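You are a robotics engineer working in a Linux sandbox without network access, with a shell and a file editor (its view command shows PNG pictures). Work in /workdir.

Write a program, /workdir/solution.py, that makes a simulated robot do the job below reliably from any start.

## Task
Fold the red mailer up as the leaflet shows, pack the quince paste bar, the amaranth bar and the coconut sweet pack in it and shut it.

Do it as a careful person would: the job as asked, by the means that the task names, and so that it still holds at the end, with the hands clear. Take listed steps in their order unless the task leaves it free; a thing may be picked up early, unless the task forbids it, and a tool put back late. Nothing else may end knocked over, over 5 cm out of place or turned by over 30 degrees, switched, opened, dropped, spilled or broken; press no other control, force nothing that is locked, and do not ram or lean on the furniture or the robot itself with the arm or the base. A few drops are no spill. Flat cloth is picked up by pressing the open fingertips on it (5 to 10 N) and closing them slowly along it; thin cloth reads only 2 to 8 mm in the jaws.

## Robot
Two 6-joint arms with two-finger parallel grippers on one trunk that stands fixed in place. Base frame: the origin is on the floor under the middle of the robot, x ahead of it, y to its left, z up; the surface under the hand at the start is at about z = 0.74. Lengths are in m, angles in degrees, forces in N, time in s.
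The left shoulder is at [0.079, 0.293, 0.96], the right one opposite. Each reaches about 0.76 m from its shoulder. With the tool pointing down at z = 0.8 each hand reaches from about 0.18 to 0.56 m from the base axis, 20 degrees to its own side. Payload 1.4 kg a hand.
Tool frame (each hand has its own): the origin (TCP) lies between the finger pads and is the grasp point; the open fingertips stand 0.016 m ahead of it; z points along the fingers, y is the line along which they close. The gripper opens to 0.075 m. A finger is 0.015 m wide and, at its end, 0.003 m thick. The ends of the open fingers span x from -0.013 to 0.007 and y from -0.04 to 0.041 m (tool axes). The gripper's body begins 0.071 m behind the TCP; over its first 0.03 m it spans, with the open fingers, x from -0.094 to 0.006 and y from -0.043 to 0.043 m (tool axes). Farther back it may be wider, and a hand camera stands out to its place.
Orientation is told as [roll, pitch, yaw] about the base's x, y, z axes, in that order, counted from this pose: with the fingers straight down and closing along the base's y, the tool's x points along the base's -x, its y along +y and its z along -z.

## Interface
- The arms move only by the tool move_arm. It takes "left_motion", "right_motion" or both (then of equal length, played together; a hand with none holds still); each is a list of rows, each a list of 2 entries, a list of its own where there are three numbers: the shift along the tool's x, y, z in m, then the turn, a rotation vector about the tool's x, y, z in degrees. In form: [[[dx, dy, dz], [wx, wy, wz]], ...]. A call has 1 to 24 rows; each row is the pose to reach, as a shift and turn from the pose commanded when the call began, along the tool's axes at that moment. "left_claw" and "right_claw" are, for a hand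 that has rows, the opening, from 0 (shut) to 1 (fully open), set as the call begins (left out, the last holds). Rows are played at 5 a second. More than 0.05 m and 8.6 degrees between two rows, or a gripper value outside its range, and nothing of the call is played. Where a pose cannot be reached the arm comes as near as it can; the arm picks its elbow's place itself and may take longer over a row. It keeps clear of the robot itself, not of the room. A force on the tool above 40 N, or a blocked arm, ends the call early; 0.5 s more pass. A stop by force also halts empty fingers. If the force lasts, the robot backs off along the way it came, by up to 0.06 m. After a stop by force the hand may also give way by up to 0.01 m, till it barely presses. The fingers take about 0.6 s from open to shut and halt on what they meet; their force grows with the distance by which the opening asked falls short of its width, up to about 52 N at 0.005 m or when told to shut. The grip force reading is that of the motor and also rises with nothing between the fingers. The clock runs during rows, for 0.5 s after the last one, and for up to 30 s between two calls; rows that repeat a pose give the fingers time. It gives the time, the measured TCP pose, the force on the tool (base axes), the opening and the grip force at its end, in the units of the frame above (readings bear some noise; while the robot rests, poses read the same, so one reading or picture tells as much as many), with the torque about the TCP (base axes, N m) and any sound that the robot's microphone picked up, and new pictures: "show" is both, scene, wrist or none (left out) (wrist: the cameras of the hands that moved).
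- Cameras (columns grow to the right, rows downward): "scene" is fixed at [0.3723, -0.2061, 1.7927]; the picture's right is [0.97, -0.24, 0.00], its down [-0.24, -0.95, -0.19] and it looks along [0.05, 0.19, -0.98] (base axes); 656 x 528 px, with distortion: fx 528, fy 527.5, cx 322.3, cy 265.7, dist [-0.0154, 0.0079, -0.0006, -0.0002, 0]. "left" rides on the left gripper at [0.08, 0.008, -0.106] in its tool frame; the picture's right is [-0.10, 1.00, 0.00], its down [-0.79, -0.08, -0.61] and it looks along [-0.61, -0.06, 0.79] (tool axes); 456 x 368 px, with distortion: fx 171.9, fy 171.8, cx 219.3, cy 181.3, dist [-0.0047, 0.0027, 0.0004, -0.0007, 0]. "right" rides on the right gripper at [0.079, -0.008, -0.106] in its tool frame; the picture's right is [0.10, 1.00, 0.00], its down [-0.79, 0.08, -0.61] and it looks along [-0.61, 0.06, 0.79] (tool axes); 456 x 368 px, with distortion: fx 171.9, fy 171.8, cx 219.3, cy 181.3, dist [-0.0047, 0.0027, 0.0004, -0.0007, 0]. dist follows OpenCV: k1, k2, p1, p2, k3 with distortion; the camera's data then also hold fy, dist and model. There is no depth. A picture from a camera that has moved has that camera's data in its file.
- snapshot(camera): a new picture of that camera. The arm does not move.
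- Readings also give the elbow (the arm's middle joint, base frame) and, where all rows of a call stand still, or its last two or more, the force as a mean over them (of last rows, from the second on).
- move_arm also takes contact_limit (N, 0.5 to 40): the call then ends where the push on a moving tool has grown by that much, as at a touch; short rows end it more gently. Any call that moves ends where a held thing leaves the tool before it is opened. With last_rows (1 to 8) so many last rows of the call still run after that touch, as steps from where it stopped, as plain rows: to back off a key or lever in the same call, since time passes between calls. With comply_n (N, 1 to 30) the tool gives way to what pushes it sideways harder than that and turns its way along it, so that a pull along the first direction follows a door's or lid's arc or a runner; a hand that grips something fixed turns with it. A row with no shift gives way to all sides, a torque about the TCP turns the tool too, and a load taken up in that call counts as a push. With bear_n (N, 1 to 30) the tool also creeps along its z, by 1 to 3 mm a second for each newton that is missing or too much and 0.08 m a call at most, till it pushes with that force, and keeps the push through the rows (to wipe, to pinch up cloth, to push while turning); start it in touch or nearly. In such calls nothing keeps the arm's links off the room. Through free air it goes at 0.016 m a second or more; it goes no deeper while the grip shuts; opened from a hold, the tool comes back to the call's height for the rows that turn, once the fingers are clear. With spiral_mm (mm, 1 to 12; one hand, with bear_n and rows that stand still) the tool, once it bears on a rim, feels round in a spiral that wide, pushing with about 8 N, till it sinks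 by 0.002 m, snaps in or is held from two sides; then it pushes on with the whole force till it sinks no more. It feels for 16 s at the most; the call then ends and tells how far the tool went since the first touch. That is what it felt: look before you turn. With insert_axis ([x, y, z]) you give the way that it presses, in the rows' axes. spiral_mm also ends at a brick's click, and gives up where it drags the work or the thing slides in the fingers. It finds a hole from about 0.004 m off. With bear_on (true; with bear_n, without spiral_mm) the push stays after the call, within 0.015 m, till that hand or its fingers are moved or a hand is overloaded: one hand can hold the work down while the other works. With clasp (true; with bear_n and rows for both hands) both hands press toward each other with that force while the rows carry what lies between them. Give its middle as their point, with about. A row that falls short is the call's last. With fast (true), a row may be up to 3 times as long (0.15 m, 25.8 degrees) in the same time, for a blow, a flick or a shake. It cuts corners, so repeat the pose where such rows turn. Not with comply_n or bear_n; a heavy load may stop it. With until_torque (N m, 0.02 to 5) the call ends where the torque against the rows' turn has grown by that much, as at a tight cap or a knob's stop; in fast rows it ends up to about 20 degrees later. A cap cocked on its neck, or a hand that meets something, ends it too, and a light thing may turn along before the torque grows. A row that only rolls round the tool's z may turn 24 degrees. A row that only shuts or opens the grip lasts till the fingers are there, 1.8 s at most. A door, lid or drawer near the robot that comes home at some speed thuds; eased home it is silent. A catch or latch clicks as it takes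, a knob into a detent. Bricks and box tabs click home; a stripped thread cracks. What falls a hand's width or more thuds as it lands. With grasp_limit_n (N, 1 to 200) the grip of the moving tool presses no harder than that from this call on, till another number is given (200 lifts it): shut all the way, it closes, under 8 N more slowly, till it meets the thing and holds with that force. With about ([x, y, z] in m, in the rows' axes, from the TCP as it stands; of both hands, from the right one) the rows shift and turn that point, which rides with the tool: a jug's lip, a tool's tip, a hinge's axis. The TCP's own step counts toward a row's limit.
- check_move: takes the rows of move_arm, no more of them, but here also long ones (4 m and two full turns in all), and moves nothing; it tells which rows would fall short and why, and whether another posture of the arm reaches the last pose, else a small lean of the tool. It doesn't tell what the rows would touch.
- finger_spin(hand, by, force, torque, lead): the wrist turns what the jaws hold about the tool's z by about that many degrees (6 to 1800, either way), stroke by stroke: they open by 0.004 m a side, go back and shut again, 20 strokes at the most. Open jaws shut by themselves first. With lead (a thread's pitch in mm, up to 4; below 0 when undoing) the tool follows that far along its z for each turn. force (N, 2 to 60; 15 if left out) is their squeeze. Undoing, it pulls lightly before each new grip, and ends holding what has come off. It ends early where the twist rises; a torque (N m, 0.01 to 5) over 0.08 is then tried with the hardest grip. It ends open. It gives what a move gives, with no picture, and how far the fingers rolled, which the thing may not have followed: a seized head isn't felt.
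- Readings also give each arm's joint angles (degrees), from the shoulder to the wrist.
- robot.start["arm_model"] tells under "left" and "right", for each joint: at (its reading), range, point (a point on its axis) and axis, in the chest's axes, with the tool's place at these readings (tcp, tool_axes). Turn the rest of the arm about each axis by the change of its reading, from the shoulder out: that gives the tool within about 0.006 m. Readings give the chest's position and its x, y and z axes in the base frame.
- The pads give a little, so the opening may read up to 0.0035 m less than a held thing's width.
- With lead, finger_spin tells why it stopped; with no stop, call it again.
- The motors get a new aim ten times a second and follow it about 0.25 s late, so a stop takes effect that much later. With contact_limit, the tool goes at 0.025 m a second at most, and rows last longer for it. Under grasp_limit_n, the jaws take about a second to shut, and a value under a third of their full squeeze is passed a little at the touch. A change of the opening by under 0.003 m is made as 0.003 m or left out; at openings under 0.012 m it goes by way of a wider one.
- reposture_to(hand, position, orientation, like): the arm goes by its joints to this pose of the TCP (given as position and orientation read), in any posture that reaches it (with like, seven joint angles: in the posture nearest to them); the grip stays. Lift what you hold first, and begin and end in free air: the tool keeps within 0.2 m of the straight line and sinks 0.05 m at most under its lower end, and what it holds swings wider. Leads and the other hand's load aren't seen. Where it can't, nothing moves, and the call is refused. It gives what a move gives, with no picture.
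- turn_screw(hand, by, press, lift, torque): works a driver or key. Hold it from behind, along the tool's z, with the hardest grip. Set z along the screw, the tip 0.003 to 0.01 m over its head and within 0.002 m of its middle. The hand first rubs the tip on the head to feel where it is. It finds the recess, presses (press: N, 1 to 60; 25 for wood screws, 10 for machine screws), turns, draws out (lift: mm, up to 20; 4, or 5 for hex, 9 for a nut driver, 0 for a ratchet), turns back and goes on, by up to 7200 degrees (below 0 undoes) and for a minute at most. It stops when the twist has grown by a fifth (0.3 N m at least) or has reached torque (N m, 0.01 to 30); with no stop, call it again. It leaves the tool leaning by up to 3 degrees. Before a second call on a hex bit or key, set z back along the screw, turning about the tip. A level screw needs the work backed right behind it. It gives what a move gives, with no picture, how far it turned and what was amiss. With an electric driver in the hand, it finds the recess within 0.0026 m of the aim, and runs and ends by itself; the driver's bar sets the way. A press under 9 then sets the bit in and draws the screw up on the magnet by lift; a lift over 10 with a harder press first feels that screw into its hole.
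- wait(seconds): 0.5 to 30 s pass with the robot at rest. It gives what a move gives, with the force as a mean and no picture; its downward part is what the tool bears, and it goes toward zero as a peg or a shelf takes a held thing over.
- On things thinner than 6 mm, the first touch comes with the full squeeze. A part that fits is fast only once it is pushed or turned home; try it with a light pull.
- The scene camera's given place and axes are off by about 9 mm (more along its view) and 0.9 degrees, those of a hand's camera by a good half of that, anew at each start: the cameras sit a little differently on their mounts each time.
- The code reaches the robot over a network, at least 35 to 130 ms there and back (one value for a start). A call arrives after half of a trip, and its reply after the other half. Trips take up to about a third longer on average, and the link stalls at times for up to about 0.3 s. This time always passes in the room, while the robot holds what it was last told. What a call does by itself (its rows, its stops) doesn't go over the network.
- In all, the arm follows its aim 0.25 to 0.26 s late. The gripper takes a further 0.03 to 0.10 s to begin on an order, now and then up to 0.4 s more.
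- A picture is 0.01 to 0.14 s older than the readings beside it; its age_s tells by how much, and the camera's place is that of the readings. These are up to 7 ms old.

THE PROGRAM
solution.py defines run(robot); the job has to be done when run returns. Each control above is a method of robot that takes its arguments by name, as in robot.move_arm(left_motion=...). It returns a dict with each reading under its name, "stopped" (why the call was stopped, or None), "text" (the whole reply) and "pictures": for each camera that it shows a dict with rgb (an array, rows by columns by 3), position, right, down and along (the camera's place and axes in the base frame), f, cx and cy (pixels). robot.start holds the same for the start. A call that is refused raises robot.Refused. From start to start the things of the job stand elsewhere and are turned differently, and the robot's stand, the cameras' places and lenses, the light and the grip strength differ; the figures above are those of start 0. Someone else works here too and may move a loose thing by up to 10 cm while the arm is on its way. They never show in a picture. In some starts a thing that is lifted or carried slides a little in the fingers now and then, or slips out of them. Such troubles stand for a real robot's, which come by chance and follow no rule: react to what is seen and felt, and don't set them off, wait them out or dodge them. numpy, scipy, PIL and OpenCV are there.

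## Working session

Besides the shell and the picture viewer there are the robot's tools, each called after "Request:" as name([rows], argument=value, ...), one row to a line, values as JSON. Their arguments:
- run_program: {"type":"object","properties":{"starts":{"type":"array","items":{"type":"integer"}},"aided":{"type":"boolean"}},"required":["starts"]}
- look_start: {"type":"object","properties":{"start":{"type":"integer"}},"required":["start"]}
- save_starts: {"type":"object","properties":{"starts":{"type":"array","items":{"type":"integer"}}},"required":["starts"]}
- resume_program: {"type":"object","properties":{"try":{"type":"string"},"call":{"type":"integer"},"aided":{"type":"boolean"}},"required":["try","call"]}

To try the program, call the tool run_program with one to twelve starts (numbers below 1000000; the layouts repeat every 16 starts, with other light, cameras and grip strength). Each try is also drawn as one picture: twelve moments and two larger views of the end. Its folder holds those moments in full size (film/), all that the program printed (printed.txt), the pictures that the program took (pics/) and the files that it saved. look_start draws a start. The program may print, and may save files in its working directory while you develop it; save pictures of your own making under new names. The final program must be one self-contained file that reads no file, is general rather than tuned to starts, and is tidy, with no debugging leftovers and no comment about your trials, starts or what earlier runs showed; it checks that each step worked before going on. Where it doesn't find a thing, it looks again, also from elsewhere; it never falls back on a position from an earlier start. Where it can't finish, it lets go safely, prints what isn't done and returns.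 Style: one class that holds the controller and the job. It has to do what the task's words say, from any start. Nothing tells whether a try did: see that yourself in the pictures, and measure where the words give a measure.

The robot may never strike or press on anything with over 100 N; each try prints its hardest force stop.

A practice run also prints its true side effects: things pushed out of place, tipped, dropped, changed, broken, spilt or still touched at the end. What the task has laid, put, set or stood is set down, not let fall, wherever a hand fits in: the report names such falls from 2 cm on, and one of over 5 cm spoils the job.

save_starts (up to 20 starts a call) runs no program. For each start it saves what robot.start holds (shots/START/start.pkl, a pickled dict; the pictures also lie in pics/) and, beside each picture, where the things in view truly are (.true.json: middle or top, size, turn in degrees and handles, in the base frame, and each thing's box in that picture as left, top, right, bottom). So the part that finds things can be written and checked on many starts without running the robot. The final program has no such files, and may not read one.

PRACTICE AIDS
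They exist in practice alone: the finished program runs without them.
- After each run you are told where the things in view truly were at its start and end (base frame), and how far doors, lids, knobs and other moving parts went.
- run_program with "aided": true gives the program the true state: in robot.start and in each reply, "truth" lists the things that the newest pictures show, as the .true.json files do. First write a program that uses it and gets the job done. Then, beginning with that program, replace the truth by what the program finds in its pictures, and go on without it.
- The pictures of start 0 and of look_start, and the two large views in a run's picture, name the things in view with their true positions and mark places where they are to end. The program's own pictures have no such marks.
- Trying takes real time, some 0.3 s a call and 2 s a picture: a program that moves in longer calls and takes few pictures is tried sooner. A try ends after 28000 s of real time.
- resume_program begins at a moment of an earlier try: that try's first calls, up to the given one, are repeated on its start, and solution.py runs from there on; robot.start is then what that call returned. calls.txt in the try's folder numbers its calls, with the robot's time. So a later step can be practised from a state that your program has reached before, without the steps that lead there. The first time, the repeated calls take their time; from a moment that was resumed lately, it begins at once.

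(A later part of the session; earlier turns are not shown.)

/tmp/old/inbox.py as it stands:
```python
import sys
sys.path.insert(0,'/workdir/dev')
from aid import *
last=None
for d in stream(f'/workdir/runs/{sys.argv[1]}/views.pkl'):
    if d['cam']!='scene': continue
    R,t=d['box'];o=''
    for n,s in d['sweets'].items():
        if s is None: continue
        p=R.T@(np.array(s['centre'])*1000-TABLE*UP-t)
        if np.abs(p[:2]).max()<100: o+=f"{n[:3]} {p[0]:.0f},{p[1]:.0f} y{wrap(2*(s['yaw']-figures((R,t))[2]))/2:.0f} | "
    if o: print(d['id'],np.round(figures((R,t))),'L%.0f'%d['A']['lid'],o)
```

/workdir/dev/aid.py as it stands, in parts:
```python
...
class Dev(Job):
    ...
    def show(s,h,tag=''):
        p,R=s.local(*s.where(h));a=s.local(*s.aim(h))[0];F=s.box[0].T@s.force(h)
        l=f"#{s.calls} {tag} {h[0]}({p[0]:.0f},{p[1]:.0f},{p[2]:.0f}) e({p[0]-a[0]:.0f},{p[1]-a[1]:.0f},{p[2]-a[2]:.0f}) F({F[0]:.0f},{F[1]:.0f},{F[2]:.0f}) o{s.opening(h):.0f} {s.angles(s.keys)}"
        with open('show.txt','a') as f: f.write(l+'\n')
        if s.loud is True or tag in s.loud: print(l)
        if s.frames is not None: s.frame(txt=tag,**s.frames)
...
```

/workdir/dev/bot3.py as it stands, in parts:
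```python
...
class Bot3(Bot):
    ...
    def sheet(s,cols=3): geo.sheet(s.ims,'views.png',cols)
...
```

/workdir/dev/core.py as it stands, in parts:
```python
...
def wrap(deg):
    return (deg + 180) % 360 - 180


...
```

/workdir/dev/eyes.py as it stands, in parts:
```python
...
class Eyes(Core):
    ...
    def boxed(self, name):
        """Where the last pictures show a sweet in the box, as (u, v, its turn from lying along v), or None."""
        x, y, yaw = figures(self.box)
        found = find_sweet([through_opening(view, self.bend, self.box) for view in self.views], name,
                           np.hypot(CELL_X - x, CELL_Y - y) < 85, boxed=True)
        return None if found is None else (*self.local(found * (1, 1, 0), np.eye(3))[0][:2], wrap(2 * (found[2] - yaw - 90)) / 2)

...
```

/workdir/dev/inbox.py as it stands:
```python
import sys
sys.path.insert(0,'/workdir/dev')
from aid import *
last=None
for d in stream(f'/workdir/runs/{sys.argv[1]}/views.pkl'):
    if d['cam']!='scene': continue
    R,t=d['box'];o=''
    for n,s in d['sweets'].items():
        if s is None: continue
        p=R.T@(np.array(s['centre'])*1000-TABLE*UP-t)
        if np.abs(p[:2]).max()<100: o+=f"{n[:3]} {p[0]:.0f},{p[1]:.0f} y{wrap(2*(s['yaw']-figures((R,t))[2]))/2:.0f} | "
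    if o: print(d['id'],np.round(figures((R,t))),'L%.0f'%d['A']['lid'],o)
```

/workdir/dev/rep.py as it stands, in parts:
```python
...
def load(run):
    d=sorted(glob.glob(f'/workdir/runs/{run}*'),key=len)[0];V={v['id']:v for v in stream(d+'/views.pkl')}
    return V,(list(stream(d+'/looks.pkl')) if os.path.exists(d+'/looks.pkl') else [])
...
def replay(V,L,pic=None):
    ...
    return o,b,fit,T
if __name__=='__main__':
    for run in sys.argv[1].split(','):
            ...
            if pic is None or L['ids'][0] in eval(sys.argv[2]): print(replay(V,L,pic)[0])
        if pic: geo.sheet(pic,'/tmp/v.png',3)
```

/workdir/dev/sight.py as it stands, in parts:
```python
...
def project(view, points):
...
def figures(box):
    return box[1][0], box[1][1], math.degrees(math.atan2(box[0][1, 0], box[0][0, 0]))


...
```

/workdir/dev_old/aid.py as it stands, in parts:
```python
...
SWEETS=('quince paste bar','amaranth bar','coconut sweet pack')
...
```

Request:
run_program(starts=[1,28,29,30,31,16], aided=true)

```text
start 1: the program ran to its end; ended at 804 s after 534 calls; force stops 1, the hardest at 40 N; side effects: none; picture: runs/089_start1/film.png
truly, at the start (base frame, m): red mailer middle [0.465, -0.091, 0.741], turned 28.0 degrees; quince paste bar middle [0.363, 0.269, 0.75], turned -73.0 degrees; red mailer inside top [0.464, -0.088, 0.743], turned 28.0 degrees; amaranth bar middle [0.551, 0.308, 0.749], turned 145.0 degrees; coconut sweet pack middle [0.444, -0.336, 0.749], turned 18.0 degrees; red mailer tuck flap middle [0.346, 0.136, 0.741], turned to -0.0 degrees (shut 90.0, open 0.0); red mailer left outer wall middle [0.352, -0.151, 0.741], turned to -0.0 degrees (shut 90.0, open 0.0); red mailer left wall top middle [0.324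, -0.166, 0.741], turned to 0.0 degrees (shut 90.0, open 0.0); red mailer left inner wall middle [0.296, -0.18, 0.741], turned to 0.0 degrees (shut 90.0, open 0.0); red mailer left front ear middle [0.399, -0.224, 0.741], turned to -0.0 degrees (shut 90.0, open 0.0); red mailer lid middle [0.384, 0.063, 0.741], turned to -0.0 degrees (shut 90.0, open 0.0); red mailer left lid wing middle [0.288, 0.014, 0.741], turned to 0.0 degrees (shut 90.0, open 0.0); red mailer left back ear middle [0.318, -0.071, 0.741], turned to 0.0 degrees (shut 90.0, open 0.0); red mailer back wall middle [0.424, -0.013, 0.741], turned to -0.0 degrees (shut 90.0, open 0.0); red mailer front wall middle [0.506, -0.169, 0.741], turned to 0.0 degrees (shut 90.0, open 0.0); red mailer right lid wing middle [0.48, 0.115, 0.741], turned to 0.0 degrees (shut 90.0, open 0.0)
truly, at the end (base frame, m): red mailer middle [0.504, 0.071, 0.741], turned -64.0 degrees; quince paste bar middle [0.535, 0.026, 0.753], turned -64.0 degrees; red mailer inside top [0.508, 0.073, 0.743], turned -64.0 degrees; amaranth bar middle [0.484, 0.114, 0.752], turned 126.0 degrees; coconut sweet pack middle [0.5, 0.061, 0.752], turned 121.0 degrees; red mailer left lid wing middle [0.483, 0.157, 0.847], turned to 90.5 degrees (shut 90.0, open 0.0); red mailer left wall top middle [0.463, 0.157, 0.8], turned to 81.7 degrees (shut 90.0, open 0.0); red mailer left outer wall middle [0.461, 0.159, 0.771], turned to 89.6 degrees (shut 90.0, open 0.0); red mailer tuck flap middle [0.504, 0.071, 0.923], turned to 33.5 degrees (shut 90.0, open 0.0); red mailer left inner wall middle [0.464, 0.153, 0.772], turned to 97.5 degrees (shut 90.0, open 0.0); red mailer lid middle [0.54, 0.088, 0.854], turned to 19.5 degrees (shut 90.0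, open 0.0); red mailer front wall middle [0.451, 0.045, 0.77], turned to 89.6 degrees (shut 90.0, open 0.0); red mailer back wall middle [0.557, 0.097, 0.771], turned to 90.3 degrees (shut 90.0, open 0.0); red mailer right lid wing middle [0.559, 0.002, 0.847], turned to 91.5 degrees (shut 90.0, open 0.0); red mailer right wall top middle [0.546, -0.014, 0.799], turned to 94.1 degrees (shut 90.0, open 0.0); red mailer right outer wall middle [0.548, -0.017, 0.771], turned to 89.5 degrees (shut 90.0, open 0.0)
truly, parts that move: red mailer tuck flap turns from 90 (shut) to 0 (open) degrees: -0 at the start, -3 to 92 on the way, 33.5 at the end; red mailer left outer wall turns from 90 (shut) to 0 (open) degrees: -0 at the start, -0 to 90.4 on the way, 89.6 at the end; red mailer left wall top turns from 90 (shut) to 0 (open) degrees: 0 at the start, 0 to 99.5 on the way, 81.7 at the end; red mailer left inner wall turns from 90 (shut) to 0 (open) degrees: 0 at the start, 0 to 107.4 on the way, 97.5 at the end; red mailer left front ear turns from 90 (shut) to 0 (open) degrees: -0 at the start, -6.1 to 133.6 on the way, 89.5 at the end; red mailer lid turns from 90 (shut) to 0 (open) degrees: -0 at the start, -31.7 to 44.1 on the way, 19.5 at the end; red mailer left lid wing turns from 90 (shut) to 0 (open) degrees: 0 at the start, 0 to 172 on the way, 90.5 at the end; red mailer left back ear turns from 90 (shut) to 0 (open) degrees: 0 at the start, -78.4 to 136 on the way, 89.5 at the end
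retries {'start the flaps': 2, 'set the box straight': 4, 'fold the right wing': 3, 'fold the tuck flap': 7, 'lower the lid': 3}
   ># 368 stopped in row 3 (right hand): the force on the tool passed its limit at 40 N (the readings are from after the stop
   ># 370 the right forearm leant on something, up to 5 N
   ># 371 the right forearm leant on something, up to 5 N
While trying to fold the tuck flap: the right hand cannot reach [413. -53. 161.].
While trying to fold the tuck flap: the right hand cannot reach [414. -50. 158.].
While trying to fold the tuck flap: the right hand cannot reach [414. -48. 157.].
While trying to lower the lid: could not fold the tuck flap.
While trying to fold the tuck flap: the right hand cannot reach [506.   9. 156.].
While trying to fold the tuck flap: the right hand cannot reach [513.  11. 156.].
While trying to fold the tuck flap: the right hand cannot reach [522.  18. 157.].
While trying to lower the lid: could not fold the tuck flap.
Stopped: could not lower the lid. Not done: shut the lid.
L=20 T=34 li=98 lw=90 ri=85 rw=92 |1,-0,-0 r0,0,-1 qui 54,8,13 y-0 t0 | ama -48,1,12 y10 t0 | coc 7,-8,12 y5 t0 |

start 28: the program ran to its end; ended at 876 s after 552 calls; force stops 0; side effects: none; picture: runs/089_start28/film.png
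truly, at the start (base frame, m): red mailer middle [0.386, 0.015, 0.741], turned -84.0 degrees; quince paste bar middle [0.333, 0.281, 0.75], turned -149.0 degrees; red mailer inside top [0.39, 0.016, 0.743], turned -84.0 degrees; amaranth bar middle [0.581, 0.278, 0.749], turned 22.0 degrees; coconut sweet pack middle [0.531, -0.208, 0.749], turned -17.0 degrees; red mailer left inner wall middle [0.365, 0.206, 0.741], turned to 0.0 degrees (shut 90.0, open 0.0); red mailer right front ear middle [0.314, -0.115, 0.741], turned to -0.0 degrees (shut 90.0, open 0.0); red mailer left wall top middle [0.369, 0.174, 0.741], turned to 0.0 degrees (shut 90.0, open 0.0); red mailer front wall middle [0.299, 0.005, 0.741], turned to 0.0 degrees (shut 90.0, open 0.0); red mailer left outer wall middle [0.372, 0.142, 0.741], turned to -0.0 degrees (shut 90.0, open 0.0); red mailer left front ear middle [0.287, 0.126, 0.741], turned to -0.0 degrees (shut 90.0, open 0.0); red mailer right outer wall middle [0.401, -0.112, 0.741], turned to -0.0 degrees (shut 90.0, open 0.0); red mailer right wall top middle [0.404, -0.144, 0.741], turned to 0.0 degrees (shut 90.0, open 0.0); red mailer left back ear middle [0.459, 0.145, 0.741], turned to 0.0 degrees (shut 90.0, open 0.0); red mailer right inner wall middle [0.408, -0.175, 0.741], turned to 0.0 degrees (shut 90.0, open 0.0); red mailer right back ear middle [0.486, -0.096, 0.741], turned to 0.0 degrees (shut 90.0, open 0.0)
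truly, at the end (base frame, m): red mailer middle [0.377, 0.003, 0.741], turned -78.0 degrees; red mailer inside top [0.381, 0.004, 0.743], turned -78.0 degrees; coconut sweet pack middle [0.385, 0.026, 0.752], turned -76.0 degrees; red mailer left wall top middle [0.357, 0.096, 0.8], turned to 82.7 degrees (shut 90.0, open 0.0); red mailer left lid wing middle [0.357, 0.087, 0.789], turned to 91.0 degrees (shut 90.0, open 0.0); red mailer right wall top middle [0.397, -0.09, 0.8], turned to 81.6 degrees (shut 90.0, open 0.0); red mailer left outer wall middle [0.356, 0.099, 0.771], turned to 89.6 degrees (shut 90.0, open 0.0); red mailer right lid wing middle [0.393, -0.082, 0.789], turned to 91.8 degrees (shut 90.0, open 0.0); red mailer right outer wall middle [0.398, -0.093, 0.771], turned to 89.6 degrees (shut 90.0, open 0.0); red mailer tuck flap middle [0.324, -0.009, 0.795], turned to 97.7 degrees (shut 90.0, open 0.0); red mailer lid middle [0.38, 0.003, 0.81], turned to 79.5 degrees (shut 90.0, open 0.0); red mailer front wall middle [0.319, -0.009, 0.77], turned to 89.8 degrees (shut 90.0, open 0.0); red mailer back wall middle [0.435, 0.015, 0.771], turned to 89.9 degrees (shut 90.0, open 0.0)
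truly, parts that move: red mailer left inner wall turns from 90 (shut) to 0 (open) degrees: 0 at the start, -0.1 to 105.9 on the way, 96.5 at the end; red mailer right front ear turns from 90 (shut) to 0 (open) degrees: -0 at the start, -12.7 to 133.3 on the way, 89.5 at the end; red mailer left wall top turns from 90 (shut) to 0 (open) degrees: 0 at the start, -0.1 to 99.6 on the way, 82.7 at the end; red mailer front wall turns from 90 (shut) to 0 (open) degrees: 0 at the start, 0 to 140.9 on the way, 89.8 at the end; red mailer left outer wall turns from 90 (shut) to 0 (open) degrees: -0 at the start, -0 to 90.4 on the way, 89.6 at the end; red mailer left front ear turns from 90 (shut) to 0 (open) degrees: -0 at the start, -12.7 to 139 on the way, 89.5 at the end; red mailer right outer wall turns from 90 (shut) to 0 (open) degrees: -0 at the start, -0 to 90.4 on the way, 89.6 at the end; red mailer right wall top turns from 90 (shut) to 0 (open) degrees: 0 at the start, 0 to 98.1 on the way, 81.6 at the end
retries {'start the flaps': 3, 'set the box straight': 3, 'straighten the amaranth bar': 2, 'straighten the coconut sweet pack': 4, 'fold the right wing': 2, 'press the lid home': 3}
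Stopped: could not press the lid home. Not done: shut the lid.
L=80 T=98 li=96 lw=91 ri=98 rw=92 |0,0,-0 r-0,-0,-0 qui 54,14,13 y-0 t0 | ama -65,6,12 y2 t0 | coc -21,13,12 y2 t0 |

start 29: the program ran to its end; ended at 568 s after 384 calls; force stops 1, the hardest at 40 N; side effects: none; picture: runs/089_start29/film.png
truly, at the start (base frame, m): red mailer middle [0.547, 0.09, 0.741], turned 95.0 degrees; quince paste bar middle [0.352, 0.322, 0.75], turned 163.0 degrees; red mailer inside top [0.543, 0.09, 0.743], turned 95.0 degrees; amaranth bar middle [0.446, 0.421, 0.749], turned -103.0 degrees; coconut sweet pack middle [0.452, -0.249, 0.749], turned -139.0 degrees; red mailer right lid wing middle [0.363, 0.184, 0.741], turned to 0.0 degrees (shut 90.0, open 0.0); red mailer left lid wing middle [0.38, -0.032, 0.741], turned to 0.0 degrees (shut 90.0, open 0.0); red mailer tuck flap middle [0.29, 0.069, 0.741], turned to -0.0 degrees (shut 90.0, open 0.0); red mailer right back ear middle [0.45, 0.204, 0.741], turned to 0.0 degrees (shut 90.0, open 0.0); red mailer lid middle [0.373, 0.076, 0.741], turned to -0.0 degrees (shut 90.0, open 0.0); red mailer right inner wall middle [0.531, 0.281, 0.741], turned to 0.0 degrees (shut 90.0, open 0.0); red mailer right wall top middle [0.533, 0.249, 0.741], turned to 0.0 degrees (shut 90.0, open 0.0); red mailer left back ear middle [0.47, -0.038, 0.741], turned to 0.0 degrees (shut 90.0, open 0.0); red mailer right outer wall middle [0.536, 0.217, 0.741], turned to -0.0 degrees (shut 90.0, open 0.0); red mailer back wall middle [0.459, 0.083, 0.741], turned to -0.0 degrees (shut 90.0, open 0.0); red mailer right front ear middle [0.623, 0.218, 0.741], turned to -0.0 degrees (shut 90.0, open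 0.0)
truly, at the end (base frame, m): red mailer left wall top middle [0.352, 0.096, 0.8], turned to 82.4 degrees (shut 90.0, open 0.0); red mailer right wall top middle [0.393, -0.09, 0.8], turned to 80.2 degrees (shut 90.0, open 0.0); red mailer left outer wall middle [0.351, 0.1, 0.771], turned to 89.6 degrees (shut 90.0, open 0.0); red mailer left lid wing middle [0.354, 0.088, 0.776], turned to 90.5 degrees (shut 90.0, open 0.0); red mailer left inner wall middle [0.353, 0.093, 0.772], turned to 96.8 degrees (shut 90.0, open 0.0); red mailer right outer wall middle [0.394, -0.093, 0.771], turned to 89.6 degrees (shut 90.0, open 0.0); red mailer right inner wall middle [0.392, -0.086, 0.772], turned to 99.0 degrees (shut 90.0, open 0.0); red mailer front wall middle [0.315, -0.009, 0.77], turned to 89.5 degrees (shut 90.0, open 0.0); red mailer lid middle [0.373, 0.004, 0.797], turned to 91.5 degrees (shut 90.0, open 0.0); red mailer back wall middle [0.43, 0.016, 0.771], turned to 90.8 degrees (shut 90.0, open 0.0)
truly, parts that move: red mailer right lid wing turns from 90 (shut) to 0 (open) degrees: 0 at the start, 0 to 172 on the way, 91.6 at the end; red mailer left lid wing turns from 90 (shut) to 0 (open) degrees: 0 at the start, 0 to 172 on the way, 90.5 at the end; red mailer tuck flap turns from 90 (shut) to 0 (open) degrees: -0 at the start, -0 to 111.2 on the way, 88.1 at the end; red mailer right back ear turns from 90 (shut) to 0 (open) degrees: 0 at the start, -78.6 to 133.2 on the way, 89.5 at the end; red mailer lid turns from 90 (shut) to 0 (open) degrees: -0 at the start, -31 to 91.5 on the way, 91.5 at the end; red mailer right inner wall turns from 90 (shut) to 0 (open) degrees: 0 at the start, 0 to 110.1 on the way, 99 at the end; red mailer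 right wall top turns from 90 (shut) to 0 (open) degrees: 0 at the start, 0 to 98 on the way, 80.2 at the end; red mailer left back ear turns from 90 (shut) to 0 (open) degrees: 0 at the start, -78.6 to 134.2 on the way, 89.5 at the end
retries {'start the flaps': 2, 'set the box straight': 3}
   ># 122 stopped in row 5 (left hand): the force on the tool passed its limit at 40 N (the readings are from after the stop)
While trying to start the flaps: the left hand was stopped on its way.
The mailer is folded, packed and shut.
L=92 T=88 li=97 lw=90 ri=99 rw=92 |0,0,-0 r-0,-0,0 qui 56,1,13 y-0 t0 | ama -54,0,12 y-1 t0 | coc 1,4,12 y1 t0 |

start 30: the program ran to its end; ended at 599 s after 408 calls; force stops 1, the hardest at 40 N; side effects: none; picture: runs/089_start30/film.png
truly, at the start (base frame, m): red mailer middle [0.401, -0.012, 0.741], turned -72.0 degrees; quince paste bar middle [0.595, 0.246, 0.75], turned 73.0 degrees; red mailer inside top [0.405, -0.011, 0.743], turned -72.0 degrees; amaranth bar middle [0.341, 0.29, 0.749], turned -31.0 degrees; coconut sweet pack middle [0.502, -0.324, 0.749], turned -31.0 degrees; red mailer right front ear middle [0.356, -0.154, 0.741], turned to -0.0 degrees (shut 90.0, open 0.0); red mailer front wall middle [0.318, -0.04, 0.741], turned to 0.0 degrees (shut 90.0, open 0.0); red mailer right outer wall middle [0.441, -0.134, 0.741], turned to -0.0 degrees (shut 90.0, open 0.0); red mailer right wall top middle [0.451, -0.164, 0.741], turned to 0.0 degrees (shut 90.0, open 0.0); red mailer left wall top middle [0.351, 0.139, 0.741], turned to 0.0 degrees (shut 90.0, open 0.0); red mailer left inner wall middle [0.341, 0.17, 0.741], turned to 0.0 degrees (shut 90.0, open 0.0); red mailer right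 inner wall middle [0.461, -0.195, 0.741], turned to 0.0 degrees (shut 90.0, open 0.0); red mailer left outer wall middle [0.361, 0.109, 0.741], turned to -0.0 degrees (shut 90.0, open 0.0); red mailer left front ear middle [0.281, 0.076, 0.741], turned to -0.0 degrees (shut 90.0, open 0.0); red mailer left back ear middle [0.446, 0.13, 0.741], turned to 0.0 degrees (shut 90.0, open 0.0); red mailer right back ear middle [0.521, -0.1, 0.741], turned to 0.0 degrees (shut 90.0, open 0.0)
truly, at the end (base frame, m): red mailer middle [0.374, 0.0, 0.741], turned -77.0 degrees; red mailer left wall top middle [0.352, 0.093, 0.8], turned to 80.2 degrees (shut 90.0, open 0.0); red mailer right wall top middle [0.396, -0.093, 0.8], turned to 80.1 degrees (shut 90.0, open 0.0); red mailer left outer wall middle [0.351, 0.096, 0.771], turned to 89.6 degrees (shut 90.0, open 0.0); red mailer left inner wall middle [0.353, 0.089, 0.772], turned to 99.0 degrees (shut 90.0, open 0.0); red mailer right outer wall middle [0.397, -0.096, 0.771], turned to 89.6 degrees (shut 90.0, open 0.0); red mailer right lid wing middle [0.394, -0.084, 0.776], turned to 91.5 degrees (shut 90.0, open 0.0); red mailer right inner wall middle [0.395, -0.089, 0.772], turned to 99.1 degrees (shut 90.0, open 0.0); red mailer front wall middle [0.316, -0.014, 0.77], turned to 89.5 degrees (shut 90.0, open 0.0); red mailer tuck flap middle [0.319, -0.013, 0.769], turned to 88.0 degrees (shut 90.0, open 0.0); red mailer lid middle [0.375, 0.0, 0.797], turned to 91.5 degrees (shut 90.0, open 0.0); red mailer back wall middle [0.431, 0.013, 0.771], turned to 90.8 degrees (shut 90.0, open 0.0)
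truly, parts that move: red mailer right front ear turns from 90 (shut) to 0 (open) degrees: -0 at the start, -6.1 to 128.8 on the way, 89.5 at the end; red mailer front wall turns from 90 (shut) to 0 (open) degrees: 0 at the start, 0 to 136.8 on the way, 89.5 at the end; red mailer right outer wall turns from 90 (shut) to 0 (open) degrees: -0 at the start, -0 to 90.4 on the way, 89.6 at the end; red mailer right wall top turns from 90 (shut) to 0 (open) degrees: 0 at the start, 0 to 98.5 on the way, 80.1 at the end; red mailer left wall top turns from 90 (shut) to 0 (open) degrees: 0 at the start, -0.2 to 99.5 on the way, 80.2 at the end; red mailer left inner wall turns from 90 (shut) to 0 (open) degrees: 0 at the start, -0.1 to 110.5 on the way, 99 at the end; red mailer right inner wall turns from 90 (shut) to 0 (open) degrees: 0 at the start, 0 to 111 on the way, 99.1 at the end; red mailer left outer wall turns from 90 (shut) to 0 (open) degrees: -0 at the start, -0 to 90.4 on the way, 89.6 at the end
retries {'set the box straight': 2, 'pack the quince paste bar': 2}
   ># 155 stopped in row 12 (left hand): the force on the tool passed its limit at 40 N (the readings are from after the stop
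The mailer is folded, packed and shut.
L=92 T=88 li=99 lw=90 ri=99 rw=92 |-0,1,-0 r-0,0,0 qui 49,3,13 y1 t0 | ama -51,11,12 y-0 t0 | coc -6,4,12 y-0 t0 |

start 31: the program ran to its end; ended at 643 s after 404 calls; force stops 0; side effects: none; picture: runs/089_start31/film.png
truly, at the start (base frame, m): red mailer middle [0.441, -0.004, 0.741], turned -87.0 degrees; quince paste bar middle [0.324, 0.201, 0.75], turned 129.0 degrees; red mailer inside top [0.445, -0.004, 0.743], turned -87.0 degrees; amaranth bar middle [0.493, 0.351, 0.749], turned -5.0 degrees; coconut sweet pack middle [0.405, -0.345, 0.749], turned -13.0 degrees; red mailer left front ear middle [0.348, 0.112, 0.741], turned to -0.0 degrees (shut 90.0, open 0.0); red mailer right front ear middle [0.36, -0.13, 0.741], turned to -0.0 degrees (shut 90.0, open 0.0); red mailer left wall top middle [0.432, 0.155, 0.741], turned to 0.0 degrees (shut 90.0, open 0.0); red mailer left outer wall middle [0.434, 0.123, 0.741], turned to -0.0 degrees (shut 90.0, open 0.0); red mailer front wall middle [0.353, -0.009, 0.741], turned to 0.0 degrees (shut 90.0, open 0.0); red mailer left inner wall middle [0.431, 0.187, 0.741], turned to 0.0 degrees (shut 90.0, open 0.0); red mailer right outer wall middle [0.447, -0.132, 0.741], turned to -0.0 degrees (shut 90.0, open 0.0); red mailer right wall top middle [0.449, -0.164, 0.741], turned to 0.0 degrees (shut 90.0, open 0.0); red mailer right inner wall middle [0.451, -0.196, 0.741], turned to 0.0 degrees (shut 90.0, open 0.0); red mailer left back ear middle [0.521, 0.121, 0.741], turned to 0.0 degrees (shut 90.0, open 0.0); red mailer right back ear middle [0.533, -0.121, 0.741], turned to 0.0 degrees (shut 90.0, open 0.0)
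truly, at the end (base frame, m): red mailer left wall top middle [0.358, 0.091, 0.8], turned to 80.5 degrees (shut 90.0, open 0.0); red mailer right wall top middle [0.393, -0.096, 0.8], turned to 79.6 degrees (shut 90.0, open 0.0); red mailer left outer wall middle [0.357, 0.094, 0.771], turned to 89.6 degrees (shut 90.0, open 0.0); red mailer left inner wall middle [0.358, 0.087, 0.772], turned to 98.7 degrees (shut 90.0, open 0.0); red mailer right outer wall middle [0.393, -0.099, 0.771], turned to 89.6 degrees (shut 90.0, open 0.0); red mailer right lid wing middle [0.392, -0.088, 0.776], turned to 90.4 degrees (shut 90.0, open 0.0); red mailer right inner wall middle [0.392, -0.093, 0.772], turned to 99.6 degrees (shut 90.0, open 0.0); red mailer front wall middle [0.317, -0.014, 0.77], turned to 89.6 degrees (shut 90.0, open 0.0); red mailer tuck flap middle [0.32, -0.013, 0.769], turned to 88.0 degrees (shut 90.0, open 0.0); red mailer lid middle [0.376, -0.003, 0.797], turned to 91.5 degrees (shut 90.0, open 0.0); red mailer back wall middle [0.433, 0.008, 0.771], turned to 90.8 degrees (shut 90.0, open 0.0)
truly, parts that move: red mailer left front ear turns from 90 (shut) to 0 (open) degrees: -0 at the start, -12.9 to 140.8 on the way, 89.5 at the end; red mailer right front ear turns from 90 (shut) to 0 (open) degrees: -0 at the start, -12.9 to 131.8 on the way, 89.5 at the end; red mailer left wall top turns from 90 (shut) to 0 (open) degrees: 0 at the start, 0 to 99.5 on the way, 80.5 at the end; red mailer left outer wall turns from 90 (shut) to 0 (open) degrees: -0 at the start, -0 to 90.4 on the way, 89.6 at the end; red mailer front wall turns from 90 (shut) to 0 (open) degrees: 0 at the start, 0 to 140.9 on the way, 89.6 at the end; red mailer left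 inner wall turns from 90 (shut) to 0 (open) degrees: 0 at the start, 0 to 108.6 on the way, 98.7 at the end; red mailer right outer wall turns from 90 (shut) to 0 (open) degrees: -0 at the start, -0 to 90.4 on the way, 89.6 at the end; red mailer right wall top turns from 90 (shut) to 0 (open) degrees: 0 at the start, 0 to 88.9 on the way, 79.6 at the end
retries {'start the flaps': 2, 'set the box straight': 2}
The mailer is folded, packed and shut.
L=92 T=88 li=99 lw=90 ri=100 rw=90 |-0,0,-0 r-0,-0,0 qui 53,5,13 y1 t0 | ama -58,7,12 y-4 t0 | coc -2,3,12 y-1 t0 |

start 16: the program ran to its end; ended at 617 s after 408 calls; force stops 1, the hardest at 40 N; side effects: none; picture: runs/089_start16/film.png
truly, at the start (base frame, m): red mailer middle [0.472, -0.105, 0.741], turned 144.0 degrees; quince paste bar middle [0.359, 0.245, 0.75], turned 42.0 degrees; red mailer inside top [0.47, -0.108, 0.743], turned 144.0 degrees; amaranth bar middle [0.494, 0.198, 0.749], turned 178.0 degrees; coconut sweet pack middle [0.661, -0.349, 0.749], turned -10.0 degrees; red mailer lid middle [0.371, -0.247, 0.741], turned to -0.0 degrees (shut 90.0, open 0.0); red mailer right lid wing middle [0.282, -0.184, 0.741], turned to 0.0 degrees (shut 90.0, open 0.0); red mailer back wall middle [0.421, -0.177, 0.741], turned to -0.0 degrees (shut 90.0, open 0.0); red mailer right back ear middle [0.324, -0.105, 0.741], turned to 0.0 degrees (shut 90.0, open 0.0); red mailer tuck flap middle [0.322, -0.314, 0.741], turned to -0.0 degrees (shut 90.0, open 0.0); red mailer right inner wall middle [0.317, 0.007, 0.741], turned to 0.0 degrees (shut 90.0, open 0.0); red mailer right wall top middle [0.343, -0.012, 0.741], turned to 0.0 degrees (shut 90.0, open 0.0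); red mailer right front ear middle [0.425, 0.036, 0.741], turned to -0.0 degrees (shut 90.0, open 0.0); red mailer left lid wing middle [0.458, -0.311, 0.741], turned to 0.0 degrees (shut 90.0, open 0.0); red mailer right outer wall middle [0.369, -0.031, 0.741], turned to -0.0 degrees (shut 90.0, open 0.0); red mailer left back ear middle [0.52, -0.246, 0.741], turned to 0.0 degrees (shut 90.0, open 0.0)
truly, at the end (base frame, m): red mailer left wall top middle [0.355, 0.09, 0.8], turned to 80.3 degrees (shut 90.0, open 0.0); red mailer right wall top middle [0.393, -0.097, 0.8], turned to 81.9 degrees (shut 90.0, open 0.0); red mailer left outer wall middle [0.355, 0.093, 0.771], turned to 89.6 degrees (shut 90.0, open 0.0); red mailer left inner wall middle [0.356, 0.086, 0.772], turned to 98.9 degrees (shut 90.0, open 0.0); red mailer left lid wing middle [0.357, 0.082, 0.776], turned to 90.9 degrees (shut 90.0, open 0.0); red mailer right outer wall middle [0.394, -0.1, 0.771], turned to 89.6 degrees (shut 90.0, open 0.0); red mailer right inner wall middle [0.392, -0.093, 0.772], turned to 97.3 degrees (shut 90.0, open 0.0); red mailer front wall middle [0.316, -0.015, 0.77], turned to 89.7 degrees (shut 90.0, open 0.0); red mailer tuck flap middle [0.319, -0.015, 0.769], turned to 88.0 degrees (shut 90.0, open 0.0); red mailer lid middle [0.375, -0.003, 0.797], turned to 91.5 degrees (shut 90.0, open 0.0); red mailer back wall middle [0.432, 0.008, 0.771], turned to 90.8 degrees (shut 90.0, open 0.0)
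truly, parts that move: red mailer lid turns from 90 (shut) to 0 (open) degrees: -0 at the start, -29.6 to 91.5 on the way, 91.5 at the end; red mailer right lid wing turns from 90 (shut) to 0 (open) degrees: 0 at the start, 0 to 172 on the way, 92 at the end; red mailer back wall turns from 90 (shut) to 0 (open) degrees: -0 at the start, -0 to 160.6 on the way, 90.8 at the end; red mailer right back ear turns from 90 (shut) to 0 (open) degrees: 0 at the start, -77.2 to 132.7 on the way, 89.5 at the end; red mailer tuck flap turns from 90 (shut) to 0 (open) degrees: -0 at the start, -0 to 108.1 on the way, 88 at the end; red mailer right inner wall turns from 90 (shut) to 0 (open) degrees: 0 at the start, 0 to 108.3 on the way, 97.3 at the end; red mailer right wall top turns from 90 (shut) to 0 (open) degrees: 0 at the start, 0 to 98.7 on the way, 81.9 at the end; red mailer right front ear turns from 90 (shut) to 0 (open) degrees: -0 at the start, -12.2 to 133.2 on the way, 89.5 at the end
retries {'start the flaps': 2, 'set the box straight': 3, 'pack the coconut sweet pack': 2}
   ># 109 stopped in row 3 (left hand): the force on the tool passed its limit at 40 N (the readings are from after the stop)
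The mailer is folded, packed and shut.
L=92 T=88 li=99 lw=91 ri=97 rw=92 |0,1,0 r-0,0,0 qui 54,3,13 y2 t0 | ama -57,5,12 y-1 t0 | coc -2,-1,12 y1 t0 |
```

```bash
cd /workdir; sed -n '/pack the quince/,$p' runs/089_start1/log.txt | cut -c1-150 | head -48; python - <<'E'
import re
for l in open('runs/089_start1/show.txt'):
    n=int(l.split()[0][1:])
    if 290<n<400: print(re.sub(r' (lbe|lfe|rbe|rfe|lo|ro|lt|li|ri|B|F)=[-0-9]+','',l.strip())[:130])
E
```

```text
== pack the quince paste bar @236 t=361
look  [390.  -3. -89.] err [ 1. -0. -0.] 0.93 0s
[47. -1.  3.] qui 47,3,13 y0 t0 | ama -383,35,9 y-2 t0 | coc 378,17,9 y-1 t0 | 
== pack the amaranth bar @249 t=385
look  [390.  -3. -89.] err [ 1. -0. -0.] 0.92 0s
[-55.   2.  -6.] qui 47,3,13 y0 t0 | ama -50,5,12 y-1 t0 | coc 378,17,9 y-1 t0 | 
== pack the coconut sweet pack @262 t=408
look  [399.  -3. -90.] err [-0.  0. -0.] 0.92 1s
[-31.  -6. -55.] qui 47,4,13 y0 t0 | ama -51,4,12 y0 t0 | coc -1,5,12 y1 t0 | 
== straighten the coconut sweet pack @275 t=432
   ># 281 stopped in row 5 (left hand): the force on the tool changed by as much as was asked; the commanded pose now lies on the row's line
look  [399.  -3. -90.] err [-1.  0. -0.] 0.92 0s
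== fold the right wing @285 t=453
look lw=0 rw=35(94) [384.   1. -92.] err [ 1. -1. -0.] 0.86 0s
== fold the left wing @296 t=469
look lw=91 rw=35(96) [383.  -1. -92.] err [ 0. -1.  0.] 0.88 1s
== fold the tuck flap @307 t=484
look T=49 rw=35(96) [386.   2. -92.] err [-0. -1. -0.] 0.90 1s
== lower the lid @317 t=500
== draw the quince paste bar clear of the flaps @317 t=500
   ># 324 stopped in row 5 (right hand): the force on the tool changed by as much as was asked; the commanded pose now lies on the row's lin
look rw=35(97) [390.  -1. -91.] err [ 0. -0.  0.] 0.84 0s
== draw the amaranth bar clear of the flaps @328 t=515
   ># 335 stopped in row 5 (left hand): the force on the tool changed by as much as was asked; the commanded pose now lies on the row's line
look rw=35(94) [394.   1. -92.] err [-0. -0.  0.] 0.89 0s
== set the box straight @339 t=531
look rw=35(101) [373.   1. -79.] err [-1. -0.  0.] 0.83 0s
look L=20(25) lw=90 rt=95(80) ri=84(100) rw=25 [371.   1. -79.] err [-0.  1.  0.] 0.91 1s
look L=20(24) lw=90 rt=95(80) ri=84(100) rw=25(28) [371.   1. -79.] err [0. 0. 0.] 0.83 1s
== lower the lid @366 t=567
== set the box straight @366 t=567
   ># 368 stopped in row 3 (right hand): the force on the tool passed its limit at 40 N (the readings are from after the stop); the commande
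   ># 370 the right forearm leant on something, up to 5 N
   ># 371 the right forearm leant on something, up to 5 N
look rt=95(80) ri=84(100) [394.  60. -86.] err [-0.  0.  0.] 0.91 1s
== set the box straight @372 t=580
look rt=94(80) ri=85(100) [389.  10. -90.] err [-1. -1. -0.] 0.91 1s
== fold the right wing @381 t=593
look lw=90(93) rt=94(80) ri=85(100) rw=20 [401.  -1. -89.] err [-1. -1. -0.] 0.91 1s
look lw=90 rt=94(80) ri=85(100) rw=20 [401.  -1. -89.] err [ 0. -0. -0.] 0.83 1s
== fold the right wing @399 t=615
look lw=90(95) rt=94(80) ri=85(100) rw=92(96) [405.   1. -89.] err [-1. -1.  0.] 0.92 0s
== fold the tuck flap @407 t=631
While trying to fold the tuck flap: the right hand cannot reach [413. -53. 161.].
look T=27 rt=94(80) ri=85(100) [409.   4. -89.] err [-1. -0. -0.] 0.93 1s
look T=27 rt=94(80) ri=85(100) [409.   4. -89.] err [ 0. -0. -0.] 0.84 1s
== fold the tuck flap @425 t=652
While trying to fold the tuck flap: the right hand cannot reach [414. -50. 158.].
#291 hold l(-49,79,147) e(-3,-5,-2) F(0,-0,0) o2 L=-15 T=2 rt=81 |-1,-6,1 r1,0,0
#292 swept r(67,89,106) e(8,5,-9) F(7,-5,0) o48 L=-17 T=3 rt=81 rw=46 |-13,-19,1 r0,0,-1
#293 flat r(61,77,113) e(1,3,-4) F(1,5,-2) o0 L=-16 T=3 rt=81 rw=35 |-7,-13,1 r0,0,-1
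#302 hold r(47,86,148) e(1,1,-1) F(-0,1,1) o2 L=-15 T=3 rt=81 rw=35 |-1,-0,0 r0,0,0
#303 swept l(-58,79,114) e(1,-6,-1) F(-2,-6,1) o48 L=-16 T=3 lw=151 rt=81 rw=35 |4,-6,1 r-0,0,1
#304 flat l(-58,72,117) e(2,-3,-1) F(-2,5,-0) o6 L=-16 T=3 lw=172 rt=81 rw=35 |1,-4,1 r-0,1,1
#313 pinch r(54,103,186) e(2,9,-2) F(-0,-1,-0) o2 L=-19 T=7 lw=91 rt=81 rw=35 |-0,0,1 r0,-0,-0
#314 top r(52,81,171) e(-0,8,9) F(0,0,4) o2 L=-19 T=92 lw=91 rt=81 rw=35 |-2,1,0 r-0,0,0
#315 back r(52,85,184) e(0,5,-0) F(0,0,1) o2 L=-16 T=54 lw=91 rt=81 rw=35 |-3,2,1 r-0,-0,-0
#324 on r(49,-7,29) e(0,0,0) F(-0,-1,2) o0 L=-16 T=49 lw=91 rt=81 rw=35 |1,0,-0 r-0,-0,0
#325 slid r(51,17,28) e(-3,1,3) F(1,-3,8) o0 L=-16 T=49 lw=91 rt=81 rw=35 |2,4,-0 r-0,0,1
#335 on l(-45,-8,27) e(0,0,0) F(1,-0,1) o0 L=-16 T=49 lw=91 rt=81 rw=35 |-0,-0,-0 r-0,0,-0
#336 slid l(-51,15,26) e(5,0,3) F(0,-2,4) o0 L=-16 T=49 lw=91 rt=81 rw=35 |-2,4,-0 r-0,0,-2
#345 pinched r(41,-59,37) e(1,-0,-1) F(-3,2,0) o3 L=-16 T=49 lw=91 rt=81 rw=35 |-0,-1,0 r-0,0,0
#346 turned r(40,-59,37) e(-0,0,-1) F(-1,2,-2) o3 L=-16 T=49 lw=90 rt=81 rw=35 |1,1,1 r-0,0,-1
#353 on r(10,87,193) e(-0,3,1) F(-2,6,2) o0 L=-16 T=50 lw=90 rt=81 rw=35 |-0,1,0 r0,-0,-0
#354 15 r(10,25,175) e(0,11,2) F(-1,4,3) o0 L=16 T=49 lw=90 rt=81 rw=35 |0,-0,0 r-0,-0,-1
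#355 28 r(9,0,164) e(-1,12,4) F(1,2,7) o0 L=29 T=49 lw=90 rt=93 rw=32 |-0,-1,-0 r-0,0,-1
#356 41 r(7,-14,153) e(-3,20,13) F(8,0,17) o0 L=37 T=49 lw=90 rt=96 rw=24 |-0,-1,1 r0,-0,-1
#369 pinched r(56,-46,54) e(16,13,16) F(0,-2,28) o0 L=26 T=57 lw=90 rt=95 rw=25 |-50,32,29 r1,17,-7
#370 turned r(61,-48,55) e(21,11,17) F(2,-4,26) o0 L=24 T=60 lw=90 rt=95 rw=25 |-56,8,25 r-0,15,3
#378 pinched l(-37,-57,37) e(3,2,-1) F(1,0,1) o3 L=14 T=57 lw=90 rt=94 rw=25 |0,1,-0 r0,0,1
#379 turned l(-41,-59,39) e(-1,0,1) F(-2,-3,-1) o3 L=17 T=54 lw=90 rt=94 rw=25 |-6,1,1 r-0,0,2
#387 hold l(-45,45,156) e(1,9,6) F(-0,-0,1) o2 L=17 T=2 lw=90 rt=94 rw=26 |11,10,1 r0,-0,-1
#388 swept r(59,53,122) e(0,-0,2) F(2,-3,-0) o48 L=17 T=2 lw=90 rt=94 rw=35 |9,12,-0 r0,0,-0
#389 flat r(60,50,124) e(-0,7,7) F(0,4,2) o2 L=17 lw=90 rt=94 rw=7 |10,11,-0 r-0,0,-0
```

```bash
cd /workdir; sed -n '/pack the quince/,/fold the tuck/p' runs/089_start28/log.txt | cut -c1-150 | grep -v "^look  " | head -48; python dev/inbox.py 089_start28 | head -24; python - <<'E'
import re
for l in open('runs/089_start28/show.txt'):
    n=int(l.split()[0][1:])
    if 290<n<480 and l.split()[1] in('gripped','down','on','slid','hold','swept','flat'): print(re.sub(r' (lbe|lfe|rbe|rfe|lo|ro|lt|rt|li|ri|B|F|T)=[-0-9]+','',l.strip())[:130])
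E
```

```text
== pack the quince paste bar @281 t=452
[50. -3.  6.] qui 51,1,13 y-0 t0 | ama -379,19,8 y-2 t0 | coc 378,3,10 y-1 t0 | 
== pack the amaranth bar @294 t=475
[-56.  -7.  -0.] qui 51,1,13 y-0 t0 | ama -52,2,12 y-1 t0 | coc 377,4,9 y-1 t0 | 
== straighten the amaranth bar @307 t=499
== straighten the amaranth bar @318 t=517
== pack the coconut sweet pack @329 t=536
[-11.   4.   2.] qui 51,0,13 y0 t0 | ama -55,10,12 y2 t0 | coc -6,11,12 y4 t0 | 
== straighten the coconut sweet pack @342 t=559
   ># 348 stopped in row 6 (left hand): the force on the tool changed by as much as was asked; the commanded pose now lies on the row's line
== straighten the coconut sweet pack @352 t=579
   ># 358 stopped in row 6 (left hand): the force on the tool changed by as much as was asked; the commanded pose now lies on the row's line
== straighten the coconut sweet pack @362 t=598
   ># 368 stopped in row 5 (left hand): the force on the tool changed by as much as was asked; the commanded pose now lies on the row's line
== straighten the coconut sweet pack @372 t=617
   ># 378 stopped in row 5 (left hand): the force on the tool changed by as much as was asked; the commanded pose now lies on the row's line
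== set the box straight @382 t=636
== fold the right wing @391 t=651
look lw=0 rw=23 [385.  10. -92.] err [ 2. -1.  0.] 0.90 1s
look lw=0 rw=23 [385.  10. -92.] err [ 2. -0.  0.] 0.82 1s
== fold the right wing @409 t=674
look lw=0 rw=92 [385.  13. -92.] err [ 1. -0.  0.] 0.90 1s
== fold the left wing @417 t=690
look lw=91 rw=92 [385.  10. -91.] err [ 1. -0.  0.] 0.92 1s
== fold the tuck flap @428 t=706
295 [410.  -1. -89.] L-14 qui 51,1 y-0 | 
308 [410.  -2. -89.] L-14 qui 51,1 y-0 | ama -52,2 y-1 | 
319 [410.  -1. -89.] L-14 qui 51,1 y0 | ama -50,13 y-2 | 
330 [414.   3. -92.] L-14 qui 51,1 y0 | ama -46,1 y3 | 
343 [414.   3. -92.] L-14 qui 51,0 y0 | ama -55,10 y2 | coc -6,11 y4 | 
353 [414.   4. -92.] L-14 qui 52,1 y0 | ama -68,12 y-1 | coc -23,12 y-1 | 
363 [416.  17. -93.] L-14 qui 53,1 y0 | ama -67,12 y0 | coc -23,13 y0 | 
373 [418.  29. -95.] L-14 qui 55,1 y1 | ama -68,13 y-0 | coc -24,14 y-0 | 
383 [420.  42. -95.] L-14 qui 57,1 y1 | ama -68,14 y-0 | coc -24,14 y-0 | 
392 [394.   6. -90.] L-14 qui 56,1 y1 | ama -68,13 y-0 | coc -24,15 y-0 | 
403 [385.  10. -92.] L-14 qui 57,-5 y-0 | ama -66,9 y2 | coc -22,13 y2 | 
418 [385.  13. -92.] L-14 qui 57,-5 y-0 | ama -65,9 y2 | coc -21,13 y2 | 
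429 [385.  10. -91.] L-14 qui 57,-6 y-1 | ama -66,9 y2 | coc -22,12 y2 | 
439 [386.  12. -92.] L-14 qui 57,-7 y-0 | ama -65,8 y2 | coc -21,12 y2 | 
450 [386.  11. -92.] L-14 qui 54,15 y-1 | ama -65,8 y2 | coc -21,12 y2 | 
461 [386.  14. -92.] L-14 qui 54,15 y-1 | ama -65,5 y2 | coc -22,12 y2 | 
470 [376.   3. -78.] L-14 qui 54,15 y-1 | ama -65,5 y2 | coc -21,13 y1 | 
483 [376.   3. -78.] L41 qui 54,14 y-1 | ama -65,5 y2 | coc -22,13 y1 | 
502 [377.   3. -78.] L69 qui 54,14 y-0 | ama -66,5 y2 | coc -21,13 y2 | 
513 [377.   3. -78.] L79 qui 54,14 y-0 | ama -65,6 y2 | coc -21,13 y2 | 
528 [377.   3. -78.] L79 qui 54,14 y-0 | ama -65,6 y2 | coc -21,13 y2 | 
543 [377.   3. -78.] L80 qui 54,14 y-0 | ama -65,6 y2 | coc -21,13 y2 | 
#291 down l(52,0,13) e(-0,-6,0) F(-3,-2,2) o44 L=-14 |-1,-1,-0 r-0,-0,-0
#302 gripped l(-384,15,5) e(-1,-1,-2) F(0,-1,2) o44 L=-14 |-1,-1,0 r0,0,0
#304 down l(-51,1,13) e(1,-5,0) F(-1,-1,2) o44 L=-14 |-1,-2,-0 r0,-0,0
#314 on l(-55,-7,15) e(2,-0,2) F(-0,-0,0) o46 L=-14 |-2,-1,-0 r0,-0,-0
#316 slid l(-50,5,16) e(2,-1,3) F(-1,-2,1) o54 L=-14 |-2,-1,-0 r0,-0,-0
#325 on l(-53,14,17) e(2,-0,4) F(-1,-2,2) o45 L=-14 |-5,3,-0 r-0,0,-3
#327 slid l(-50,4,16) e(2,-2,3) F(0,-1,2) o53 L=-14 |-5,3,-0 r-0,0,-3
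#337 gripped r(382,22,6) e(-0,0,-1) F(0,0,0) o44 L=-14 |-1,-2,-0 r-0,-0,-0
#339 down r(-7,10,23) e(-5,4,10) F(3,-4,14) o44 L=-14 |-1,-2,-0 r-0,-0,-0
#349 on l(-5,5,27) e(5,3,1) F(0,0,1) o0 L=-14 |-1,-2,0 r-0,-0,-0
#350 slid l(-7,3,26) e(3,1,0) F(1,1,2) o52 L=-14 |-2,-1,0 r-0,0,-0
#359 on l(-18,11,27) e(8,4,3) F(0,-1,2) o0 L=-14 |-13,-1,-0 r-0,0,-1
#360 slid l(-22,9,24) e(3,2,1) F(-0,-1,1) o52 L=-14 |-14,-1,-0 r-0,-0,-1
#369 on l(-15,6,26) e(6,5,3) F(1,-0,3) o1 L=-14 |-10,0,-0 r0,-0,-2
#370 slid l(-18,4,25) e(3,3,1) F(1,0,1) o52 L=-14 |-11,-0,-0 r0,-0,-2
#379 on l(-14,13,26) e(4,4,2) F(0,-1,2) o0 L=-14 |-11,0,-0 r-0,-0,-0
#380 slid l(-15,11,25) e(3,2,1) F(1,0,1) o52 L=-14 |-13,0,-0 r0,-0,-0
#397 hold l(-43,83,152) e(3,0,3) F(0,2,1) o2 L=-14 |-1,-3,0 r0,-0,-0
#398 swept r(64,95,112) e(5,12,-3) F(3,-3,1) o48 L=-16 rw=24 |-11,-16,1 r0,0,-2
#399 flat r(60,78,116) e(0,5,-2) F(1,4,-1) o0 L=-15 rw=24 |-7,-10,0 r-0,0,-1
#412 hold l(-43,78,147) e(3,-5,-3) F(0,1,0) o2 L=-14 rw=23 |-1,-5,1 r0,0,-0
#413 swept r(62,76,112) e(3,-7,-3) F(2,-7,1) o48 L=-14 rw=162 |-6,-9,0 r-0,0,-1
#414 flat r(60,68,117) e(-0,-5,-1) F(4,2,-0) o5 L=-14 rw=172 |-4,-1,0 r0,-0,-0
#423 hold r(46,81,152) e(-0,1,2) F(1,-2,1) o2 L=-14 rw=92 |-0,-1,0 r0,-0,0
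#424 swept l(-65,77,114) e(-6,-5,-2) F(-1,-5,1) o48 L=-15 lw=150 rw=92 |5,-5,0 r0,-0,1
#425 flat l(-64,70,115) e(-4,-2,-3) F(-2,5,0) o5 L=-14 lw=172 rw=92 |3,-1,1 r-0,0,1
#445 on r(53,-7,28) e(0,0,0) F(0,-1,1) o0 L=-14 lw=91 rw=92 |1,-1,-0 r0,-0,-0
#446 slid r(50,16,27) e(3,-1,3) F(3,-4,7) o0 L=-14 lw=91 rw=92 |1,-0,-0 r0,-0,0
#456 on l(-50,10,27) e(0,0,0) F(-1,-2,1) o0 L=-14 lw=91 rw=92 |-4,-1,-0 r0,-0,-0
#457 slid l(-48,2,26) e(0,7,4) F(1,2,1) o0 L=-14 lw=91 rw=92 |-4,-1,-0 r0,-0,-0
#474 on r(8,77,193) e(-2,1,0) F(-1,6,2) o0 L=-14 lw=91 rw=92 |-0,-0,0 r-0,-0,-0
```

```bash
cd /workdir/dev; cat > boxstat.py <<'E'
from rep import *
from multiprocessing import Pool
def one(run):
    V,LL=load(run);out=[]
    for L in LL:
        T=V[L['ids'][-1]]
        if 'left inner' not in L['locked'] or T['A']['lid']>10 or len(L['ids'])<5: continue
        o,b,fit,T=replay(V,L);allv=b.views;R,t=T['box']
        for n in SWEETS:
            s=T['sweets'][n];p=R.T@(np.array(s['centre'])*1000-TABLE*UP-t);y=wrap(2*(s['yaw']-figures((R,t))[2]))/2;E=[]
            for views in (allv[:3],allv[3:],allv):
                b.views=views;e=b.boxed(n)
                E.append(None if e is None else np.array(e)-(p[0],p[1],y) if np.abs(p[:2]).max()<100 else 'FALSE')
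            out.append((run,L['ids'][0],n[0],np.abs(p[:2]).max()<100,E))
    return out
if __name__=='__main__':
    O=sum(Pool(2).map(one,sys.argv[1].split(','),1),[])
    for run,i,n,ins,E in O:
        if len(sys.argv)>2 or any(isinstance(e,str) or ins and (e is None or np.abs(e).max()>5) for e in E[1:]): print(run,i,n,*[e if e is None or isinstance(e,str) else e.round().astype(int) for e in E])
    for n in 'qac':
        for k in range(3):
            D=np.array([E[k] for _,_,m,ins,E in O if m==n and ins and E[k] is not None]);print(n,k,len(D),D.mean(0),D.std(0))
E
OMP_NUM_THREADS=1 python boxstat.py 089_start1,089_start28 all; python - <<'E'
from rep import *
ims=[]
for run in ('089_start1','089_start28'):
    V,LL=load(run);L=[L for L in LL if len(L['ids'])==5 and 'left inner' in L['locked'] and V[L['ids'][0]]['A']['lid']<10][0]
    o,b,fit,T=replay(V,L)
    for v in b.views:
        c=project(v,b.box[1]+20*UP);r=130*v['f']/np.linalg.norm(v['t']-b.box[1]);M=np.array([[135/r,0,135-c[0]*135/r],[0,135/r,135-c[1]*135/r]])
        ims.append(cv2.warpAffine(np.clip(v['image']*1.3,0,255).astype(np.uint8)[...,::-1].copy(),M,(270,270),flags=cv2.INTER_CUBIC))
geo.sheet(ims,'/tmp/v.png',5)
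E
```

```text
089_start28 403 q [ 1 -1  8] [ 0 -4 -1] [ 1 -3  1]
089_start28 403 a [ 13   0 -11] [ 5  5 -3] [ 6  3 -3]
089_start28 403 c [ 1 -2 -3] [ 2 -1  0] [ 2 -1  0]
q 0 1 [ 1.2 -0.5  8.1] [0. 0. 0.]
q 1 1 [ 0.1 -3.5 -1.4] [0. 0. 0.]
q 2 1 [ 1.3 -3.2  1.3] [0. 0. 0.]
a 0 1 [ 13.2  -0.1 -10.9] [0. 0. 0.]
a 1 1 [ 4.6  4.7 -3.4] [0. 0. 0.]
a 2 1 [ 5.9  3.5 -3.4] [0. 0. 0.]
c 0 1 [ 0.8 -2.4 -2.9] [0. 0. 0.]
c 1 1 [ 2.  -1.1  0.1] [0. 0. 0.]
c 2 1 [ 2.  -1.1  0.1] [0. 0. 0.]Traceback (most recent call last):
  File "<stdin>", line 4, in <module>
IndexError: list index out of range
```

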